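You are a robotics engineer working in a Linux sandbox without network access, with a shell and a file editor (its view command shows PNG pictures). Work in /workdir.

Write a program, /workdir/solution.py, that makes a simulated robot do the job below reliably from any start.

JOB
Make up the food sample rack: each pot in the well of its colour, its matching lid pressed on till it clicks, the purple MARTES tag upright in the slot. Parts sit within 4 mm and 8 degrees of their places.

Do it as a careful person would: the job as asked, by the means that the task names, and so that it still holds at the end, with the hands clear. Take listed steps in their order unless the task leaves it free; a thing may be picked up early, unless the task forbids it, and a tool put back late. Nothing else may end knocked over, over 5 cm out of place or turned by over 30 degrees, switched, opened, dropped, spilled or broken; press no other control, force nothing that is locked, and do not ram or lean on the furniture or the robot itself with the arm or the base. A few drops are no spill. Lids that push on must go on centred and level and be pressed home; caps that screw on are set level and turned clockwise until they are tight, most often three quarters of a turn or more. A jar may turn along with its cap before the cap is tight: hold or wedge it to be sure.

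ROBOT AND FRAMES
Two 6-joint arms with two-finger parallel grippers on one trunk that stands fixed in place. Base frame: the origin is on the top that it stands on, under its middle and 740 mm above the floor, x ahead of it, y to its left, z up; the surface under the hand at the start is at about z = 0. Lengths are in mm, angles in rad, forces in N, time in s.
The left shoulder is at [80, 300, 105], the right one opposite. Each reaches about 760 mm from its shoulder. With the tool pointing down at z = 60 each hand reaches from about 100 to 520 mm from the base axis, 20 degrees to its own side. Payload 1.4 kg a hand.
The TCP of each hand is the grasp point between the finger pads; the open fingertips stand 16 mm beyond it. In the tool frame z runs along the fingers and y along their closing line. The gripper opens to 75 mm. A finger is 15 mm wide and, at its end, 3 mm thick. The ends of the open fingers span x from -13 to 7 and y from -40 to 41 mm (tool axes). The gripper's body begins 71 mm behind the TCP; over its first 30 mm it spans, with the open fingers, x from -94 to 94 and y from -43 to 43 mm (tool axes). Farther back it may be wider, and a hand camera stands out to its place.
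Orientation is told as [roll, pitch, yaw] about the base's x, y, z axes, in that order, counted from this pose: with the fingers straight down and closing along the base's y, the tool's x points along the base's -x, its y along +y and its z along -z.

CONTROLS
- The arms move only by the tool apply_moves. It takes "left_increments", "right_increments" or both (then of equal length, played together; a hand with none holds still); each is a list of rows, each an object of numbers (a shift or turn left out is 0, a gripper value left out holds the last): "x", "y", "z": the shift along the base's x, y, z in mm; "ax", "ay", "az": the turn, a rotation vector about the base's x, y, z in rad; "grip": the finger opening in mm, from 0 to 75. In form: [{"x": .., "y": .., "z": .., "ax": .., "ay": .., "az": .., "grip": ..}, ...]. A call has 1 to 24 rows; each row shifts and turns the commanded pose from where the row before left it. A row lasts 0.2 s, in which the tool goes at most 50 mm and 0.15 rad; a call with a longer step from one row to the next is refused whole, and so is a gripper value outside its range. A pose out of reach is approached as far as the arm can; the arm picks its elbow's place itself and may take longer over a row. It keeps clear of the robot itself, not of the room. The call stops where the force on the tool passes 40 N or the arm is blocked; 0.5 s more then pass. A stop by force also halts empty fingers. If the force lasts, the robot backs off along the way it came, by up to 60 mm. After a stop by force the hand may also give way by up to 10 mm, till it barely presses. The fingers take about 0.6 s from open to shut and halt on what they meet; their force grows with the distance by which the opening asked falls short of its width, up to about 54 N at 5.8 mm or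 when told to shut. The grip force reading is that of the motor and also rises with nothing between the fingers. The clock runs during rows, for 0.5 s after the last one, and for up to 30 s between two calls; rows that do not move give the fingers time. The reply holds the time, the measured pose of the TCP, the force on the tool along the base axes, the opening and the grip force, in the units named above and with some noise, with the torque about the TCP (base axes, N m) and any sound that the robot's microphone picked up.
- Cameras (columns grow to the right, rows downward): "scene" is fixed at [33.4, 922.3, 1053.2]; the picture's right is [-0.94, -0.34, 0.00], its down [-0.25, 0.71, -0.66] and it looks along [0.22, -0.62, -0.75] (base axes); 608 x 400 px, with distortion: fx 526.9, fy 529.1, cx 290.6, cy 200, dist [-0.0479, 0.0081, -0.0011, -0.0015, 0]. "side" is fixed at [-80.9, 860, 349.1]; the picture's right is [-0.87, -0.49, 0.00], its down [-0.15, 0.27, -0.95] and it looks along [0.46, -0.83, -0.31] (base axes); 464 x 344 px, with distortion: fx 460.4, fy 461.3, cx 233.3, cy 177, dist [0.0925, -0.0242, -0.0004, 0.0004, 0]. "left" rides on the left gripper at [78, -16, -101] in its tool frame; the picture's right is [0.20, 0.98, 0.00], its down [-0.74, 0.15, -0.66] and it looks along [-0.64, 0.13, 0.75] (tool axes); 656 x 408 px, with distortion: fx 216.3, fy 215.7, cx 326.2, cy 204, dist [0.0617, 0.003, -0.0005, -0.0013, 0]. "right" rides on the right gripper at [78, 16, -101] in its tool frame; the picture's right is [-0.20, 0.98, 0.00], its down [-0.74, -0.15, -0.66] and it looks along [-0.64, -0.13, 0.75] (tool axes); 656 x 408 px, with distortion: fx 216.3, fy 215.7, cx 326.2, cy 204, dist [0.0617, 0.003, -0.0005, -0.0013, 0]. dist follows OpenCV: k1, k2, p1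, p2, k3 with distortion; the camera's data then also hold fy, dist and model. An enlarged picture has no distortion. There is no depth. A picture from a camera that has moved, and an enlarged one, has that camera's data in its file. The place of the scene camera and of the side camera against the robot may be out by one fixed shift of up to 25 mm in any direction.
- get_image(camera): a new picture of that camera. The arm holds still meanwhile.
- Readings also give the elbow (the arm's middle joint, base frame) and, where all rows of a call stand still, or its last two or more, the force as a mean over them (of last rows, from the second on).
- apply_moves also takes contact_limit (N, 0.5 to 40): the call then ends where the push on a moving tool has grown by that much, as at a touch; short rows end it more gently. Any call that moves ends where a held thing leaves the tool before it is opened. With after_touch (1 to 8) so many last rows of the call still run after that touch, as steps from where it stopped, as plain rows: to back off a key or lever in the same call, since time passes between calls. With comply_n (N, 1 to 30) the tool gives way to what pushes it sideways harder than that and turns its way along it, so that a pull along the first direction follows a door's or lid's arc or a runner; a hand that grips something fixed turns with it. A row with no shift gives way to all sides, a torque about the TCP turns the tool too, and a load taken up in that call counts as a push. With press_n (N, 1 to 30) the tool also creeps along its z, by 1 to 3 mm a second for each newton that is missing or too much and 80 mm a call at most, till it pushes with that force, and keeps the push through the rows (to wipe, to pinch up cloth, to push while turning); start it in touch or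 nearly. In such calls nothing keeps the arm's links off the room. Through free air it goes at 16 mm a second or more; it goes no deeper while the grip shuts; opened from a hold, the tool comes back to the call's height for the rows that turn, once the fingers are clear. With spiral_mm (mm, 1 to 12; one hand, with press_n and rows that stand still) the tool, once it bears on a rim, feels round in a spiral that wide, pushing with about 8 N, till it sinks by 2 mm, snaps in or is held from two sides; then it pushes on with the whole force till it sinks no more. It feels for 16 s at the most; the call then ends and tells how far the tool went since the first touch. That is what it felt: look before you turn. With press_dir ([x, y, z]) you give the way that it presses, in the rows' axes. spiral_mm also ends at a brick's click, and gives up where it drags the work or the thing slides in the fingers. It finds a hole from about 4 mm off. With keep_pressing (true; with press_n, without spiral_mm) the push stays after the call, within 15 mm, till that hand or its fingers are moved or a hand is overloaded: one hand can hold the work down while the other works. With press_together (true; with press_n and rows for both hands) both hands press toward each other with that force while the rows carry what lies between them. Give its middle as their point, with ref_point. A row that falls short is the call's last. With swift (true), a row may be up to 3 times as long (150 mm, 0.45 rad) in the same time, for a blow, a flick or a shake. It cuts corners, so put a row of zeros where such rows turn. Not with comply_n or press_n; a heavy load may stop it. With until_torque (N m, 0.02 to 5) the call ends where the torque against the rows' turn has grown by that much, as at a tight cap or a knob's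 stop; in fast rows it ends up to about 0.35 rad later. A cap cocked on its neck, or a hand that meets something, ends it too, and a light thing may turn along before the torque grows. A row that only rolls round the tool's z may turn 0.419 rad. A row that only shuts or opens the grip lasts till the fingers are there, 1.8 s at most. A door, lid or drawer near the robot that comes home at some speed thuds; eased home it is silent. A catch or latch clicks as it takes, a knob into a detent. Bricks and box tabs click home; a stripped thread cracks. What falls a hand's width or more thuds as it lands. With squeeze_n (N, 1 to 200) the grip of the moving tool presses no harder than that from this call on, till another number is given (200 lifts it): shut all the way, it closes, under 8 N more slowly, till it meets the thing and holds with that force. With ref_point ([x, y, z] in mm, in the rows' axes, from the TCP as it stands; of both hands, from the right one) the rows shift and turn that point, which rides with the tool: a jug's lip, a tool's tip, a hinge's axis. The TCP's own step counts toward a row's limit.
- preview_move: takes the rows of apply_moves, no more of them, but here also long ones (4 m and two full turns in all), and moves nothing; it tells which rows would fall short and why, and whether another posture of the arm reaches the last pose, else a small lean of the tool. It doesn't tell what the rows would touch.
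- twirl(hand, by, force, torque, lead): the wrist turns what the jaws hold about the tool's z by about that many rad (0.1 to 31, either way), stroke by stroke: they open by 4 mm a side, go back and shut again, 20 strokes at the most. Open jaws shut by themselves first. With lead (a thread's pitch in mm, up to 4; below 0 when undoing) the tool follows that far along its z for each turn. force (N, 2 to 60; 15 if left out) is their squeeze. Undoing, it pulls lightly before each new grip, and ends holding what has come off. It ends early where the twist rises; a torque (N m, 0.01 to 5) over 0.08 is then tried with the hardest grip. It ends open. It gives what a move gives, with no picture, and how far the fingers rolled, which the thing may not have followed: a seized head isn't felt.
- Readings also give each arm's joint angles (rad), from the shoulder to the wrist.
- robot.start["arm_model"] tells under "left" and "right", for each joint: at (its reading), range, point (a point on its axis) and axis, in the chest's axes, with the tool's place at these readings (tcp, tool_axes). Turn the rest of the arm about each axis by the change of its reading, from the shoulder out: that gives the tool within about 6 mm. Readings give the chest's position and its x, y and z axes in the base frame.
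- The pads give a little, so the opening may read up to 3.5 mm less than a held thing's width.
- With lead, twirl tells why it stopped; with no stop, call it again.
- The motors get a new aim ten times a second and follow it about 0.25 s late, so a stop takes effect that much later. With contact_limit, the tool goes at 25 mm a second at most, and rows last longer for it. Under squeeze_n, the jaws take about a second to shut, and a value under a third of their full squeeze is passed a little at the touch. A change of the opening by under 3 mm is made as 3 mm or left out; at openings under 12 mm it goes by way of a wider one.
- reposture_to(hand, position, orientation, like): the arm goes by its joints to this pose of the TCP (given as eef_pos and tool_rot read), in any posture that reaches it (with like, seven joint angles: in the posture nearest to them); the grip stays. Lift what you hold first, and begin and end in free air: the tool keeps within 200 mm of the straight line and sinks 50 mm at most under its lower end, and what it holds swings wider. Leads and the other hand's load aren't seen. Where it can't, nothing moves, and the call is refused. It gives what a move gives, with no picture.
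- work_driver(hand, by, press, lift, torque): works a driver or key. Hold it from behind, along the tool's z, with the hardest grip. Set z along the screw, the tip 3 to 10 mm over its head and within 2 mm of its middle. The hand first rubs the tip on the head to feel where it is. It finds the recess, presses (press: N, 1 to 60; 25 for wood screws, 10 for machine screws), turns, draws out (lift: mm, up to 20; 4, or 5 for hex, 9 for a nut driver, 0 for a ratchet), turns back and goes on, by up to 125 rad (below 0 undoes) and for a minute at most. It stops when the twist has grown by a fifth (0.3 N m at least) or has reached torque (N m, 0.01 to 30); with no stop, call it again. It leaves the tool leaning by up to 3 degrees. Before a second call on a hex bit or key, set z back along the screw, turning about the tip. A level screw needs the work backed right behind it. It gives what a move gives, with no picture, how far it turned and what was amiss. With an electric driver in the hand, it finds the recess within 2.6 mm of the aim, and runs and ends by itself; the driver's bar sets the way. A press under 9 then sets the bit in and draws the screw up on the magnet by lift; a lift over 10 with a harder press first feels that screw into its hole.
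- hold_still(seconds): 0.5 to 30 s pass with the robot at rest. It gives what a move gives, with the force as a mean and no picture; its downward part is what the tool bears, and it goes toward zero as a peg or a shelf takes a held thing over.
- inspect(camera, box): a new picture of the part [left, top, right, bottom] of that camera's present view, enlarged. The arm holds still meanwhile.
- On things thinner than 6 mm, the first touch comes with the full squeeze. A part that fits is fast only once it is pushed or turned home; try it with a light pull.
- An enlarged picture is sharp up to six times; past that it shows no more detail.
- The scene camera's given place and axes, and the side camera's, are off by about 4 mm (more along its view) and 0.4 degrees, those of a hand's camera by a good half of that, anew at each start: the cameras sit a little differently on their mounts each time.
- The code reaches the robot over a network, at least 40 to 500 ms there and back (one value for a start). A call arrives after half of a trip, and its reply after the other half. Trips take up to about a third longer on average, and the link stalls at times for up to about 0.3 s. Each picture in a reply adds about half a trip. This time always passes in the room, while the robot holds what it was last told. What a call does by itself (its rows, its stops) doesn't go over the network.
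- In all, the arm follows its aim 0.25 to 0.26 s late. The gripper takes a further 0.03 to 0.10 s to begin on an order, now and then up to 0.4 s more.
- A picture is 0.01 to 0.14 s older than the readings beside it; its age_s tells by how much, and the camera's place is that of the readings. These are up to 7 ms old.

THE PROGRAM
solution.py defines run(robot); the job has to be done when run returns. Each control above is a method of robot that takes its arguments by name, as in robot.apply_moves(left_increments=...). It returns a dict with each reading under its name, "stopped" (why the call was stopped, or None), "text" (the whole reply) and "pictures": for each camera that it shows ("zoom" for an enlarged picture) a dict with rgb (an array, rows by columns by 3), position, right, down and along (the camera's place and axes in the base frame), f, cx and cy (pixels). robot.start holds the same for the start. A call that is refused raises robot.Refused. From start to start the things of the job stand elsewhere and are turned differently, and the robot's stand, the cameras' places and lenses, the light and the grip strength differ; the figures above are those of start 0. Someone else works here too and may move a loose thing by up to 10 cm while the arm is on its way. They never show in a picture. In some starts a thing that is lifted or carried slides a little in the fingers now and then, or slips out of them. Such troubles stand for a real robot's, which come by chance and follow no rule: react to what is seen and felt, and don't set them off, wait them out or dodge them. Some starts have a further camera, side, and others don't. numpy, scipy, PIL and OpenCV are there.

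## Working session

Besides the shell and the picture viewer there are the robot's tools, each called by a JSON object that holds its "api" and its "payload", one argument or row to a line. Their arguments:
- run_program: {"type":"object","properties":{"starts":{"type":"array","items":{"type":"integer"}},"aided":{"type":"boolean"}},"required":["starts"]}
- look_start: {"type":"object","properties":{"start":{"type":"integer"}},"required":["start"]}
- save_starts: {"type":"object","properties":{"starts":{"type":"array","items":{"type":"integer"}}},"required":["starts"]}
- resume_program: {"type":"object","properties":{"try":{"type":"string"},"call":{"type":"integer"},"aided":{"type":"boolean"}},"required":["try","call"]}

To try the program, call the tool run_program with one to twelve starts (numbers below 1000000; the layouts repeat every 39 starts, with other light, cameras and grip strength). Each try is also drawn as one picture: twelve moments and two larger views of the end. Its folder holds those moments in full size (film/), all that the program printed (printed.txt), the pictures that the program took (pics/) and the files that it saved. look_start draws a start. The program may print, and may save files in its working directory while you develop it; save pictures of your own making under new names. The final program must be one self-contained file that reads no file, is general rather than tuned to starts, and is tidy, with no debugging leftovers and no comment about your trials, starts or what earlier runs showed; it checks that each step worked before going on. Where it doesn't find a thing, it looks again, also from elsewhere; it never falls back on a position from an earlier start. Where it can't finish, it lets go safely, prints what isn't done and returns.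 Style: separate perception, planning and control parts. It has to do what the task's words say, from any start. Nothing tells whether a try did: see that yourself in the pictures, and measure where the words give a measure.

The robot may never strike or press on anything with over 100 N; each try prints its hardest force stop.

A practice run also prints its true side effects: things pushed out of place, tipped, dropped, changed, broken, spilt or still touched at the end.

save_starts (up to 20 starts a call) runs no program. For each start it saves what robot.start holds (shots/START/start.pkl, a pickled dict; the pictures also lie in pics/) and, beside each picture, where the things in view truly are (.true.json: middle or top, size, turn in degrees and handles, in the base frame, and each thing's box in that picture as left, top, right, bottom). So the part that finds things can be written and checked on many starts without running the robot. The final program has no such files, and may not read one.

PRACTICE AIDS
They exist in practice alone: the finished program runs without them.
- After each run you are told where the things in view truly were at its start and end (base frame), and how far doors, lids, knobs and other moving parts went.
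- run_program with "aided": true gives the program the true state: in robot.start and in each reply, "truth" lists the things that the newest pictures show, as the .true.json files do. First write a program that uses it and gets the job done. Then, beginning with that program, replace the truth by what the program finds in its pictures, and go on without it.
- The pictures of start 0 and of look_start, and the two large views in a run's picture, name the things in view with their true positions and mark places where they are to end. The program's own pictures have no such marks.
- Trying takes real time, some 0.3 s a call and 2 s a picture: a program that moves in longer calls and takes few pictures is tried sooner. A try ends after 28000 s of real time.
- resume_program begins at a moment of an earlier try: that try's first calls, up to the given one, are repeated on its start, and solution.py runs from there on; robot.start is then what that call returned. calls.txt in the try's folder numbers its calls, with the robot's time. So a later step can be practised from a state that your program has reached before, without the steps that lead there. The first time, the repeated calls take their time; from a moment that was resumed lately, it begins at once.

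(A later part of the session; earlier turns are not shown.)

```bash
cd /workdir; mkdir -p dev; cat > dev/overview.py <<'E'
import json,pickle,numpy as np,cv2,os
for s in range(39):
    d=pickle.load(open(f'shots/{s}/start.pkl','rb'))
    T={}
    for c in d['pictures']:
        t=json.load(open(f'shots/{s}/pics/000_{c}.true.json'))['things']
    print('==',s,list(d['pictures']), d['left_eef_pos'], d['right_eef_pos'], d['pictures']['scene']['position'], d['pictures']['left']['f'],d['pictures']['left']['rgb'].shape)
    print('  '+'; '.join(f"{x['name']} {x['centre'][0]:.0f},{x['centre'][1]:.0f},{x['centre'][2]:.0f} y{x['yaw']:.0f}" for x in t))
E
python3 dev/overview.py
python3 - <<'E'
import pickle,numpy as np,cv2
for k in range(0,39,12):
    ims=[]
    for s in range(k,min(k+12,39)):
        d=pickle.load(open(f'/workdir/shots/{s}/start.pkl','rb'))
        im=d['pictures']['scene']['rgb'][:,:,::-1].copy()
        im=cv2.resize(im,(608,400))
        cv2.putText(im,str(s),(5,25),0,0.9,(0,0,255),2)
        ims.append(im)
    while len(ims)<12: ims.append(np.zeros_like(ims[0]))
    cv2.imwrite(f'/workdir/dev/scene_{k}.png',np.vstack([np.hstack(ims[i:i+3]) for i in range(0,12,3)]))
E
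```

```text
== 0 ['scene', 'right', 'left', 'side'] [397.2, 296.7, 115.9] [396.6, -297.1, 123.5] [  33.4  922.3 1053.2] 216.3 (408, 656, 3)
  sample rack 294,60,22 y16; lentil sample 220,469,29 y-5; fish sample 301,245,29 y-63; meat sample 405,291,29 y163; spinach sample 495,335,29 y-18; custard sample 181,258,29 y94; tuesday tag 519,-50,32 y-84; sample lid 303,-136,7 y17; sample lid 447,-151,7 y150; sample lid 358,-226,7 y96; sample lid 517,-276,7 y-42; sample lid 188,-195,7 y145; monday tag 502,119,32 y-84; thursday tag 511,35,32 y-84; tag holder 511,35,12 y-84; pot box 730,-480,65 y-98
== 1 ['scene', 'right', 'left', 'side'] [396.9, 297.0, 124.6] [398.2, -297.3, 125.3] [-604.7 -747.9 1295.7] 216.3 (408, 656, 3)
  sample rack 356,51,22 y-94; lentil sample 432,389,29 y178; fish sample 283,381,29 y171; meat sample 234,251,29 y-14; spinach sample 195,26,29 y-161; custard sample 596,316,29 y14; tuesday tag 492,25,32 y-88; sample lid 201,-164,7 y145; sample lid 392,-187,7 y-54; sample lid 528,-253,7 y123; sample lid 261,-303,7 y24; monday tag 486,195,32 y-88; thursday tag 489,110,32 y-88; tag holder 489,110,12 y-88; leaflet 667,40,133 y-98; pot box 730,-480,65 y-98
== 2 ['scene', 'right', 'left', 'side'] [398.7, 296.8, 116.2] [395.9, -297.7, 123.1] [ -804.4 -1311.3  1379.2] 216.3 (408, 656, 3)
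  sample rack 348,95,22 y-90; lentil sample 348,321,29 y105; fish sample 346,461,29 y-141; meat sample 223,334,29 y157; spinach sample 470,342,29 y121; custard sample 485,232,29 y-176; tuesday tag 502,-141,32 y-87; sample lid 192,117,7 y-176; sample lid 335,-313,7 y21; sample lid 564,-244,7 y14; sample lid 397,-212,7 y110; sample lid 193,-102,7 y26; thursday tag 498,-56,32 y-87; tag holder 498,-56,12 y-87; monday tag 494,29,32 y-87; leaflet 701,149,133 y-94
== 3 ['scene', 'right', 'left', 'side'] [393.7, 297.2, 113.2] [397.8, -297.1, 119.8] [-187.4  766.  1107. ] 216.3 (408, 656, 3)
  sample rack 355,50,22 y-91; lentil sample 285,339,29 y-173; fish sample 197,101,29 y-107; meat sample 202,226,29 y7; spinach sample 469,418,29 y-49; custard sample 428,322,29 y56; tuesday tag 493,-38,32 y-89; sample lid 204,-104,7 y173; sample lid 258,-255,7 y-16; sample lid 352,-397,7 y-179; sample lid 482,-136,7 y-160; sample lid 333,-151,7 y9; monday tag 490,132,32 y-89; thursday tag 492,47,32 y-89; tag holder 492,47,12 y-89; leaflet 720,115,133 y-90
== 4 ['scene', 'right', 'left', 'side'] [397.2, 296.9, 111.5] [397.6, -296.7, 121.1] [-286.7  729.1 1047.6] 216.3 (408, 656, 3)
  sample rack 292,12,22 y175; lentil sample 466,433,29 y-73; fish sample 245,311,29 y-17; meat sample 416,256,29 y-82; spinach sample 437,343,29 y-102; custard sample 229,221,29 y115; tuesday tag 500,-38,32 y-102; sample lid 254,-191,7 y42; sample lid 488,-142,7 y4; sample lid 450,-372,7 y66; sample lid 546,-262,7 y-102; sample lid 290,-314,7 y58; monday tag 534,129,32 y-102; thursday tag 517,45,32 y-102; tag holder 517,45,12 y-102; pot box 730,-480,65 y-98
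== 5 ['scene', 'right', 'left', 'side'] [396.1, 297.3, 114.0] [398.1, -296.8, 120.8] [-462.4  799.3 1393. ] 216.3 (408, 656, 3)
  sample rack 232,-30,22 y5; lentil sample 311,248,29 y-76; fish sample 387,325,29 y-173; meat sample 222,289,29 y114; spinach sample 180,182,29 y-65; custard sample 285,111,29 y74; tuesday tag 440,-49,32 y-94; sample lid 278,-236,7 y-21; sample lid 467,-377,7 y-88; sample lid 246,-372,7 y155; sample lid 447,-188,7 y164; sample lid 347,-420,7 y-77; monday tag 450,121,32 y-94; thursday tag 445,36,32 y-94; tag holder 445,36,12 y-94; leaflet 650,-130,133 y-95
== 6 ['scene', 'right', 'left', 'side'] [397.1, 296.6, 113.2] [397.8, -296.8, 120.0] [-436.4  799.9 1402.2] 216.3 (408, 656, 3)
  sample rack 199,-6,22 y61; lentil sample 343,234,29 y-179; fish sample 244,305,29 y3; meat sample 385,-131,29 y-126; spinach sample 390,36,29 y-30; custard sample 494,104,29 y-101; tuesday tag 498,-222,32 y-105; sample lid 231,-274,7 y67; sample lid 470,-405,7 y167; sample lid 209,-426,7 y72; sample lid 480,-321,7 y164; sample lid 360,-331,7 y-34; thursday tag 520,-140,32 y-105; tag holder 520,-140,12 y-105; monday tag 543,-58,32 y-105; steel pan 730,480,33 y-87
== 7 ['scene', 'right', 'left', 'side'] [398.7, 296.9, 111.8] [398.4, -297.3, 119.4] [ 649.8 -536.5  835.3] 216.3 (408, 656, 3)
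  sample rack 281,-55,22 y147; lentil sample 454,294,29 y104; fish sample 258,178,29 y57; meat sample 402,203,29 y44; spinach sample 600,209,29 y23; custard sample 504,158,29 y-68; tuesday tag 517,-126,32 y-90; sample lid 166,-279,7 y159; sample lid 263,-291,7 y-84; sample lid 472,-251,7 y54; sample lid 411,-357,7 y165; sample lid 298,-402,7 y-61; monday tag 518,44,32 y-90; thursday tag 518,-41,32 y-90; tag holder 518,-41,12 y-90; leaflet 683,-126,133 y-83
== 8 ['scene', 'right', 'left', 'side'] [396.9, 296.6, 114.0] [397.5, -296.8, 121.2] [-271.1 -963.4 1328.8] 216.3 (408, 656, 3)
  sample rack 277,-34,22 y-179; lentil sample 239,445,29 y-78; fish sample 249,329,29 y74; meat sample 464,300,29 y30; spinach sample 410,502,29 y-176; custard sample 267,114,29 y145; tuesday tag 501,-3,32 y-81; sample lid 356,151,7 y125; sample lid 508,-268,7 y147; sample lid 347,-313,7 y-135; sample lid 465,-123,7 y-34; sample lid 303,-192,7 y123; monday tag 474,165,32 y-81; thursday tag 487,81,32 y-81; tag holder 487,81,12 y-81; leaflet 657,50,133 y-87
== 9 ['scene', 'right', 'left', 'side'] [398.2, 297.9, 118.0] [397.5, -296.8, 121.3] [ -36.9  821.8 1173.8] 216.3 (408, 656, 3)
  sample rack 298,-27,22 y-103; lentil sample 506,493,29 y19; fish sample 300,476,29 y-129; meat sample 357,178,29 y92; spinach sample 161,182,29 y-101; custard sample 430,341,29 y-134; tuesday tag 442,-50,32 y-91; sample lid 145,-225,7 y-11; sample lid 322,-408,7 y-153; sample lid 304,-292,7 y92; sample lid 526,-133,7 y-88; sample lid 466,-236,7 y128; monday tag 444,120,32 y-91; thursday tag 443,35,32 y-91; tag holder 443,35,12 y-91; pot box 730,-480,65 y-98
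== 10 ['scene', 'right', 'left', 'side'] [397.6, 296.7, 114.1] [397.4, -297.1, 120.8] [ 370.9 1597.9  971.9] 216.3 (408, 656, 3)
  sample rack 269,93,22 y-14; lentil sample 411,550,29 y-31; fish sample 273,416,29 y8; meat sample 566,473,29 y136; spinach sample 233,289,29 y-172; custard sample 317,319,29 y-162; tuesday tag 522,101,32 y-83; sample lid 466,-84,7 y91; sample lid 436,-172,7 y52; sample lid 254,-125,7 y-58; sample lid 553,-80,7 y89; sample lid 217,-244,7 y-93; monday tag 500,269,32 y-83; thursday tag 511,185,32 y-83; tag holder 511,185,12 y-83; leaflet 716,166,133 y-87
== 11 ['scene', 'right', 'left', 'side'] [397.2, 297.6, 115.6] [398.6, -297.5, 119.6] [-184.3  579.  1181.4] 216.3 (408, 656, 3)
  sample rack 364,59,22 y-91; lentil sample 247,416,29 y-85; fish sample 256,293,29 y115; meat sample 502,445,29 y62; spinach sample 218,144,29 y99; custard sample 468,341,29 y-164; tuesday tag 499,-15,32 y-89; sample lid 352,-132,7 y109; sample lid 494,-184,7 y136; sample lid 422,-303,7 y42; sample lid 195,-189,7 y-73; sample lid 150,-67,7 y-39; monday tag 497,155,32 y-89; thursday tag 498,70,32 y-89; tag holder 498,70,12 y-89; leaflet 678,168,133 y-80
== 12 ['scene', 'right', 'left', 'side'] [396.8, 297.2, 113.8] [398.2, -297.3, 120.5] [-496.6 -700.   948.9] 216.3 (408, 656, 3)
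  sample rack 352,0,22 y-91; lentil sample 373,353,29 y156; fish sample 200,-47,29 y102; meat sample 171,192,29 y-4; spinach sample 550,306,29 y-168; custard sample 516,126,29 y157; tuesday tag 534,-157,32 y-88; sample lid 411,-339,7 y-38; sample lid 249,-395,7 y102; sample lid 155,-201,7 y60; sample lid 567,-263,7 y-52; sample lid 462,-182,7 y-4; thursday tag 531,-72,32 y-88; tag holder 531,-72,12 y-88; monday tag 528,13,32 y-88; leaflet 703,71,133 y-93
== 13 ['scene', 'right', 'left', 'side'] [396.9, 296.7, 113.3] [398.0, -297.0, 120.2] [-395.3  788.1  868.3] 216.3 (408, 656, 3)
  sample rack 324,62,22 y-9; lentil sample 558,350,29 y-169; fish sample 160,250,29 y50; meat sample 394,364,29 y8; spinach sample 154,367,29 y102; custard sample 547,206,29 y-67; tuesday tag 501,-70,32 y-89; sample lid 216,-197,7 y159; sample lid 233,-103,7 y92; sample lid 260,-344,7 y-45; sample lid 497,-228,7 y-67; sample lid 334,-134,7 y157; monday tag 497,100,32 y-89; thursday tag 499,15,32 y-89; tag holder 499,15,12 y-89; pot box 730,-480,65 y-98
== 14 ['scene', 'right', 'left', 'side'] [397.2, 296.9, 113.4] [398.2, -297.1, 120.1] [ 14.2 630.7 911.7] 216.3 (408, 656, 3)
  sample rack 261,30,22 y97; lentil sample 388,246,29 y-17; fish sample 177,218,29 y157; meat sample 188,448,29 y-15; spinach sample 283,247,29 y-104; custard sample 278,424,29 y5; tuesday tag 474,-82,32 y-86; sample lid 125,-161,7 y53; sample lid 226,-217,7 y-111; sample lid 407,-406,7 y-32; sample lid 466,-244,7 y139; sample lid 313,-233,7 y163; monday tag 463,88,32 y-86; thursday tag 468,3,32 y-86; tag holder 468,3,12 y-86; pot box 680,-530,65 y-98
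== 15 ['scene', 'right', 'left', 'side'] [396.3, 296.8, 113.7] [398.1, -297.6, 120.3] [ 451.  -689.5  920.8] 216.3 (408, 656, 3)
  sample rack 312,-171,22 y-129; lentil sample 414,167,29 y145; fish sample 454,252,29 y-141; meat sample 328,110,29 y-157; spinach sample 197,142,29 y177; custard sample 440,63,29 y-28; tuesday tag 514,-212,32 y-107; sample lid 361,-436,7 y171; sample lid 562,-369,7 y-178; sample lid 182,-456,7 y-36; sample lid 619,-477,7 y-89; sample lid 459,-484,7 y-143; thursday tag 539,-131,32 y-107; tag holder 539,-131,12 y-107; monday tag 564,-49,32 y-107; leaflet 714,-142,133 y-91
== 16 ['scene', 'right', 'left', 'side'] [397.9, 296.6, 105.5] [398.6, -297.4, 125.5] [-309.2 -760.5  618.2] 216.3 (408, 656, 3)
  sample rack 216,-114,22 y-94; lentil sample 471,90,29 y3; fish sample 213,240,29 y-151; meat sample 519,-362,29 y118; spinach sample 310,164,29 y16; custard sample 508,174,29 y43; tuesday tag 500,-235,32 y-90; sample lid 204,-590,7 y-30; sample lid 397,-397,7 y119; sample lid 136,-450,7 y5; sample lid 370,-205,7 y43; sample lid 274,-436,7 y-69; thursday tag 500,-150,32 y-90; tag holder 500,-150,12 y-90; monday tag 500,-65,32 y-90; steel pan 730,380,33 y-87
== 17 ['scene', 'right', 'left', 'side'] [398.4, 297.2, 112.7] [399.0, -297.0, 119.4] [-350.6  847.4 1323. ] 216.3 (408, 656, 3)
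  sample rack 327,-55,22 y-174; lentil sample 308,272,29 y-108; fish sample 166,145,29 y83; meat sample 394,191,29 y91; spinach sample 325,111,29 y-11; custard sample 484,200,29 y132; tuesday tag 500,-135,32 y-90; sample lid 197,-354,7 y149; sample lid 384,-257,7 y-85; sample lid 475,-327,7 y75; sample lid 318,-341,7 y79; sample lid 488,-237,7 y-168; thursday tag 500,-50,32 y-90; tag holder 500,-50,12 y-90; monday tag 500,35,32 y-90; leaflet 715,-107,133 y-92
== 18 ['scene', 'right', 'left', 'side'] [397.0, 297.1, 113.4] [397.6, -297.3, 120.9] [-397.4  926.8  795.3] 216.3 (408, 656, 3)
  sample rack 208,35,22 y-169; lentil sample 513,423,29 y173; fish sample 156,441,29 y140; meat sample 413,99,29 y54; spinach sample 504,345,29 y28; custard sample 274,266,29 y65; tuesday tag 516,29,32 y-102; sample lid 425,-36,7 y39; sample lid 498,-142,7 y151; sample lid 259,-322,7 y86; sample lid 399,-329,7 y-118; sample lid 259,-163,7 y-80; monday tag 552,195,32 y-102; thursday tag 534,112,32 y-102; tag holder 534,112,12 y-102; pot box 730,-480,65 y-98
== 19 ['scene', 'right', 'left', 'side'] [397.2, 296.7, 114.5] [397.4, -296.9, 121.3] [  226.5 -1230.7  1520.6] 216.3 (408, 656, 3)
  sample rack 281,-148,22 y-6; lentil sample 314,187,29 y68; fish sample 383,27,29 y17; meat sample 462,130,29 y-63; spinach sample 80,-68,29 y-169; custard sample 320,-332,29 y120; tuesday tag 515,-359,32 y-88; sample lid 124,-473,7 y-57; sample lid 169,-616,7 y-47; sample lid 198,-376,7 y170; sample lid 481,-562,7 y60; sample lid 294,-476,7 y65; thursday tag 513,-274,32 y-88; tag holder 513,-274,12 y-88; monday tag 510,-189,32 y-88; leaflet 675,-205,133 y-84
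== 20 ['scene', 'right', 'left', 'side'] [399.0, 297.3, 118.3] [398.4, -296.7, 120.6] [-372.9  728.4  822.5] 216.3 (408, 656, 3)
  sample rack 229,-57,22 y-13; lentil sample 343,157,29 y-93; fish sample 562,11,29 y153; meat sample 360,281,29 y-150; spinach sample 487,167,29 y-138; custard sample 263,148,29 y7; tuesday tag 523,-268,32 y-80; sample lid 393,-243,7 y62; sample lid 249,-495,7 y107; sample lid 269,-258,7 y-176; sample lid 343,-408,7 y145; sample lid 468,-498,7 y-114; thursday tag 508,-185,32 y-80; tag holder 508,-185,12 y-80; monday tag 493,-101,32 y-80; leaflet 722,-163,133 y-91
== 21 ['scene', 'right', 'left', 'side'] [396.3, 296.8, 113.5] [398.3, -297.0, 120.3] [-182.6 -525.6  661.9] 216.3 (408, 656, 3)
  sample rack 207,59,22 y114; lentil sample 183,267,29 y180; fish sample 406,220,29 y-129; meat sample 375,359,29 y-140; spinach sample 286,332,29 y83; custard sample 509,328,29 y-156; tuesday tag 491,36,32 y-96; sample lid 384,-86,7 y105; sample lid 333,-215,7 y-14; sample lid 417,-246,7 y-88; sample lid 109,-141,7 y-67; sample lid 396,105,7 y27; monday tag 509,205,32 y-96; thursday tag 500,121,32 y-96; tag holder 500,121,12 y-96; leaflet 715,182,133 y-91
== 22 ['scene', 'right', 'left', 'side'] [396.2, 297.2, 114.0] [398.1, -297.0, 121.1] [  32.6 -622.4 1223.8] 216.3 (408, 656, 3)
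  sample rack 299,26,22 y-1; lentil sample 328,309,29 y-83; fish sample 426,422,29 y112; meat sample 209,237,29 y162; spinach sample 381,172,29 y-163; custard sample 334,496,29 y-34; tuesday tag 470,68,32 y-97; sample lid 221,-149,7 y163; sample lid 292,-258,7 y-50; sample lid 463,-116,7 y-88; sample lid 449,-218,7 y-161; sample lid 440,-333,7 y-162; monday tag 490,236,32 y-97; thursday tag 480,152,32 y-97; tag holder 480,152,12 y-97; leaflet 659,88,133 y-85
== 23 ['scene', 'right', 'left', 'side'] [397.1, 296.8, 111.9] [398.6, -297.4, 119.1] [-155.4 -418.9  853.4] 216.3 (408, 656, 3)
  sample rack 306,37,22 y6; lentil sample 321,222,29 y-16; fish sample 215,182,29 y-177; meat sample 501,175,29 y-56; spinach sample 355,363,29 y-168; custard sample 455,284,29 y-93; tuesday tag 502,-186,32 y-90; sample lid 321,-285,7 y100; sample lid 572,-341,7 y80; sample lid 219,-146,7 y54; sample lid 325,-173,7 y-14; sample lid 287,-427,7 y59; thursday tag 502,-101,32 y-90; tag holder 502,-101,12 y-90; monday tag 502,-16,32 y-90; leaflet 673,14,133 y-98
== 24 ['scene', 'right', 'left', 'side'] [397.0, 296.8, 120.1] [398.2, -297.2, 124.5] [ -413.3 -1240.   1091.7] 216.3 (408, 656, 3)
  sample rack 175,-80,22 y103; lentil sample 401,176,29 y84; fish sample 590,57,29 y63; meat sample 426,291,29 y130; spinach sample 227,237,29 y111; custard sample 503,33,29 y-119; tuesday tag 492,-292,32 y-92; sample lid 367,-99,7 y38; sample lid 233,-370,7 y-133; sample lid 401,-250,7 y-150; sample lid 427,-436,7 y-98; sample lid 349,-347,7 y-72; thursday tag 494,-207,32 y-92; tag holder 494,-207,12 y-92; monday tag 496,-122,32 y-92; leaflet 681,-223,133 y-92
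== 25 ['scene', 'right', 'left', 'side'] [397.1, 297.1, 113.7] [397.9, -297.2, 120.4] [  14.8 1127.9  803.4] 216.3 (408, 656, 3)
  sample rack 320,48,22 y-167; lentil sample 578,367,29 y-74; fish sample 198,267,29 y101; meat sample 450,208,29 y92; spinach sample 361,240,29 y72; custard sample 550,275,29 y-164; tuesday tag 534,-35,32 y-86; sample lid 121,-70,7 y-132; sample lid 347,-201,7 y38; sample lid 194,-220,7 y37; sample lid 504,-257,7 y20; sample lid 525,-136,7 y37; monday tag 523,134,32 y-86; thursday tag 528,49,32 y-86; tag holder 528,49,12 y-86; leaflet 700,-58,133 y-95
== 26 ['scene', 'right', 'left', 'side'] [397.3, 296.7, 113.5] [398.1, -297.5, 120.4] [-350.7 -772.   850.5] 216.3 (408, 656, 3)
  sample rack 256,29,22 y90; lentil sample 412,96,29 y-149; fish sample 258,267,29 y82; meat sample 398,248,29 y105; spinach sample 386,359,29 y66; custard sample 495,220,29 y162; tuesday tag 522,-42,32 y-93; sample lid 288,-212,7 y24; sample lid 415,-194,7 y100; sample lid 396,-354,7 y-149; sample lid 505,-157,7 y36; sample lid 416,3,7 y8; monday tag 530,128,32 y-93; thursday tag 526,43,32 y-93; tag holder 526,43,12 y-93; leaflet 699,124,133 y-97
== 27 ['scene', 'right', 'left', 'side'] [398.3, 297.7, 116.0] [397.4, -297.0, 121.8] [-433.7 -700.8 1531.1] 216.3 (408, 656, 3)
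  sample rack 238,162,22 y-89; lentil sample 462,275,29 y146; fish sample 213,370,29 y-6; meat sample 24,446,29 y-144; spinach sample 258,500,29 y92; custard sample 439,440,29 y-7; tuesday tag 365,200,32 y-89; sample lid 241,-37,7 y-111; sample lid 101,-32,7 y99; sample lid 249,-174,7 y-170; sample lid 456,8,7 y48; sample lid 141,-205,7 y50; thursday tag 364,285,32 y-89; tag holder 364,285,12 y-89; monday tag 363,370,32 y-89; pot box 630,-380,65 y-98
== 28 ['scene', 'right', 'left', 'side'] [398.4, 296.6, 116.3] [396.6, -297.4, 123.0] [-351.4  597.4 1171.5] 216.3 (408, 656, 3)
  sample rack 288,150,22 y88; lentil sample 237,509,29 y-25; fish sample 73,442,29 y156; meat sample 214,402,29 y-85; spinach sample 435,356,29 y-141; custard sample 331,485,29 y-74; tuesday tag 431,34,32 y-86; sample lid 428,-78,7 y149; sample lid 134,-8,7 y-107; sample lid 148,-115,7 y-164; sample lid 331,-197,7 y80; sample lid 320,-109,7 y-103; monday tag 420,203,32 y-86; thursday tag 426,119,32 y-86; tag holder 426,119,12 y-86; leaflet 620,152,133 y-83
== 29 ['scene', 'right', 'left', 'side'] [396.5, 296.9, 105.2] [398.3, -296.8, 123.4] [ -696.7 -1050.4  1070.9] 216.3 (408, 656, 3)
  sample rack 308,-34,22 y-4; lentil sample 260,119,29 y-60; fish sample 298,331,29 y102; meat sample 361,108,29 y45; spinach sample 172,175,29 y-136; custard sample 451,153,29 y64; tuesday tag 505,-134,32 y-85; sample lid 332,-359,7 y-109; sample lid 468,-258,7 y33; sample lid 363,-205,7 y-76; sample lid 233,-477,7 y113; sample lid 250,-225,7 y-26; thursday tag 497,-50,32 y-85; monday tag 489,35,32 y-85; tag holder 497,-50,12 y-85; leaflet 655,-39,133 y-94
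== 30 ['scene', 'right', 'left', 'side'] [397.6, 296.8, 114.1] [397.5, -296.9, 121.0] [ -64.  -650.8  688.8] 216.3 (408, 656, 3)
  sample rack 357,-94,22 y81; lentil sample 181,117,29 y10; fish sample 270,162,29 y91; meat sample 194,232,29 y19; spinach sample 460,171,29 y30; custard sample 427,300,29 y140; tuesday tag 505,-113,32 y-91; sample lid 212,-297,7 y-96; sample lid 328,-329,7 y-142; sample lid 448,-357,7 y83; sample lid 589,-302,7 y105; sample lid 129,-104,7 y4; monday tag 509,57,32 y-91; thursday tag 507,-28,32 y-91; tag holder 507,-28,12 y-91; steel pan 730,480,33 y-87
== 31 ['scene', 'right', 'left', 'side'] [396.8, 296.8, 117.8] [398.2, -297.2, 125.1] [583.1 417.2 866.9] 216.3 (408, 656, 3)
  sample rack 301,-172,22 y42; lentil sample 80,95,29 y39; fish sample 264,71,29 y174; meat sample 453,125,29 y166; spinach sample 365,152,29 y-66; custard sample 546,148,29 y146; tuesday tag 501,-214,32 y-106; sample lid 100,-446,7 y-4; sample lid 499,-561,7 y-7; sample lid 534,-326,7 y-42; sample lid 618,-454,7 y-124; sample lid 386,-386,7 y8; thursday tag 525,-133,32 y-106; tag holder 525,-133,12 y-106; monday tag 549,-51,32 y-106; steel pan 730,380,33 y-87
== 32 ['scene', 'right', 'left', 'side'] [396.5, 297.3, 114.1] [397.6, -297.1, 121.1] [-265.3  991.3 1419.8] 216.3 (408, 656, 3)
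  sample rack 338,43,22 y-88; lentil sample 498,314,29 y-100; fish sample 157,108,29 y-119; meat sample 337,226,29 y106; spinach sample 311,474,29 y88; custard sample 416,293,29 y92; tuesday tag 522,11,32 y-95; sample lid 308,-195,7 y-144; sample lid 219,-285,7 y-13; sample lid 433,-271,7 y-179; sample lid 531,-112,7 y78; sample lid 451,-133,7 y88; monday tag 535,180,32 y-95; thursday tag 528,96,32 y-95; tag holder 528,96,12 y-95; leaflet 703,69,133 y-91
== 33 ['scene', 'right', 'left', 'side'] [399.5, 297.3, 110.2] [398.3, -296.7, 119.9] [ -16.   593.8 1154.1] 216.3 (408, 656, 3)
  sample rack 224,-93,22 y173; lentil sample 296,247,29 y138; fish sample 572,50,29 y-130; meat sample 405,-121,29 y10; spinach sample 347,127,29 y81; custard sample 392,49,29 y-176; tuesday tag 540,-241,32 y-93; sample lid 342,-257,7 y-4; sample lid 147,-380,7 y-147; sample lid 477,-339,7 y-54; sample lid 449,-460,7 y46; sample lid 239,-383,7 y-116; thursday tag 544,-156,32 y-93; tag holder 544,-156,12 y-93; monday tag 549,-71,32 y-93; leaflet 700,-270,133 y-93
== 34 ['scene', 'right', 'left', 'side'] [397.5, 297.7, 101.4] [398.2, -297.6, 125.8] [-414.6 -622.9 1048.4] 216.3 (408, 656, 3)
  sample rack 303,104,22 y-88; lentil sample 254,351,29 y-95; fish sample 287,433,29 y102; meat sample 144,488,29 y167; spinach sample 399,378,29 y80; custard sample 358,292,29 y160; tuesday tag 434,-15,32 y-90; sample lid 112,138,7 y24; sample lid 248,-127,7 y-141; sample lid 340,-263,7 y94; sample lid 506,-275,7 y-169; sample lid 339,-137,7 y-21; monday tag 433,155,32 y-90; thursday tag 434,70,32 y-90; tag holder 434,70,12 y-90; leaflet 610,108,133 y-94
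== 35 ['scene', 'right', 'left', 'side'] [397.0, 297.1, 107.9] [398.4, -297.0, 118.3] [-166.   819.1 1460. ] 216.3 (408, 656, 3)
  sample rack 242,0,22 y89; lentil sample 425,296,29 y11; fish sample 331,201,29 y-90; meat sample 408,176,29 y90; spinach sample 221,290,29 y162; custard sample 514,182,29 y-168; tuesday tag 491,-178,32 y-104; sample lid 205,-208,7 y-85; sample lid 381,-7,7 y86; sample lid 306,-283,7 y148; sample lid 481,-385,7 y8; sample lid 405,-130,7 y173; thursday tag 512,-95,32 y-104; tag holder 512,-95,12 y-104; monday tag 533,-13,32 y-104; steel pan 730,480,33 y-87
== 36 ['scene', 'right', 'left', 'side'] [398.7, 296.6, 115.0] [397.3, -296.9, 121.2] [   7.1  789.9 1131.3] 216.3 (408, 656, 3)
  sample rack 269,2,22 y-12; lentil sample 532,384,29 y-34; fish sample 270,188,29 y87; meat sample 370,240,29 y-108; spinach sample 222,295,29 y22; custard sample 376,371,29 y-137; tuesday tag 483,-22,32 y-102; sample lid 250,-162,7 y-129; sample lid 445,-210,7 y107; sample lid 284,-330,7 y-42; sample lid 556,-166,7 y168; sample lid 433,-301,7 y70; monday tag 517,144,32 y-102; thursday tag 500,61,32 y-102; tag holder 500,61,12 y-102; leaflet 717,74,133 y-91
== 37 ['scene', 'right', 'left', 'side'] [395.9, 297.0, 115.1] [397.8, -297.7, 119.3] [-174.3  987.7 1365.6] 216.3 (408, 656, 3)
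  sample rack 307,-34,22 y-169; lentil sample 85,111,29 y-129; fish sample 210,132,29 y-103; meat sample 442,232,29 y-172; spinach sample 231,301,29 y75; custard sample 439,324,29 y14; tuesday tag 484,-97,32 y-94; sample lid 250,-213,7 y-20; sample lid 184,-386,7 y-75; sample lid 310,-417,7 y71; sample lid 575,-402,7 y145; sample lid 399,-304,7 y-151; monday tag 495,73,32 y-94; thursday tag 489,-12,32 y-94; tag holder 489,-12,12 y-94; leaflet 653,-70,133 y-92
== 38 ['scene', 'right', 'left', 'side'] [399.4, 296.7, 118.2] [398.1, -297.0, 120.1] [512.1 911.5 689.5] 216.3 (408, 656, 3)
  sample rack 326,204,22 y1; lentil sample 342,419,29 y-54; fish sample 410,598,29 y93; meat sample 476,476,29 y175; spinach sample 234,396,29 y180; custard sample 189,596,29 y-41; tuesday tag 508,106,32 y-94; sample lid 233,-131,7 y-179; sample lid 308,31,7 y-140; sample lid 81,118,7 y-95; sample lid 448,-8,7 y-68; sample lid 498,-122,7 y-112; monday tag 521,276,32 y-94; thursday tag 515,191,32 y-94; tag holder 515,191,12 y-94; leaflet 690,235,133 y-82
```

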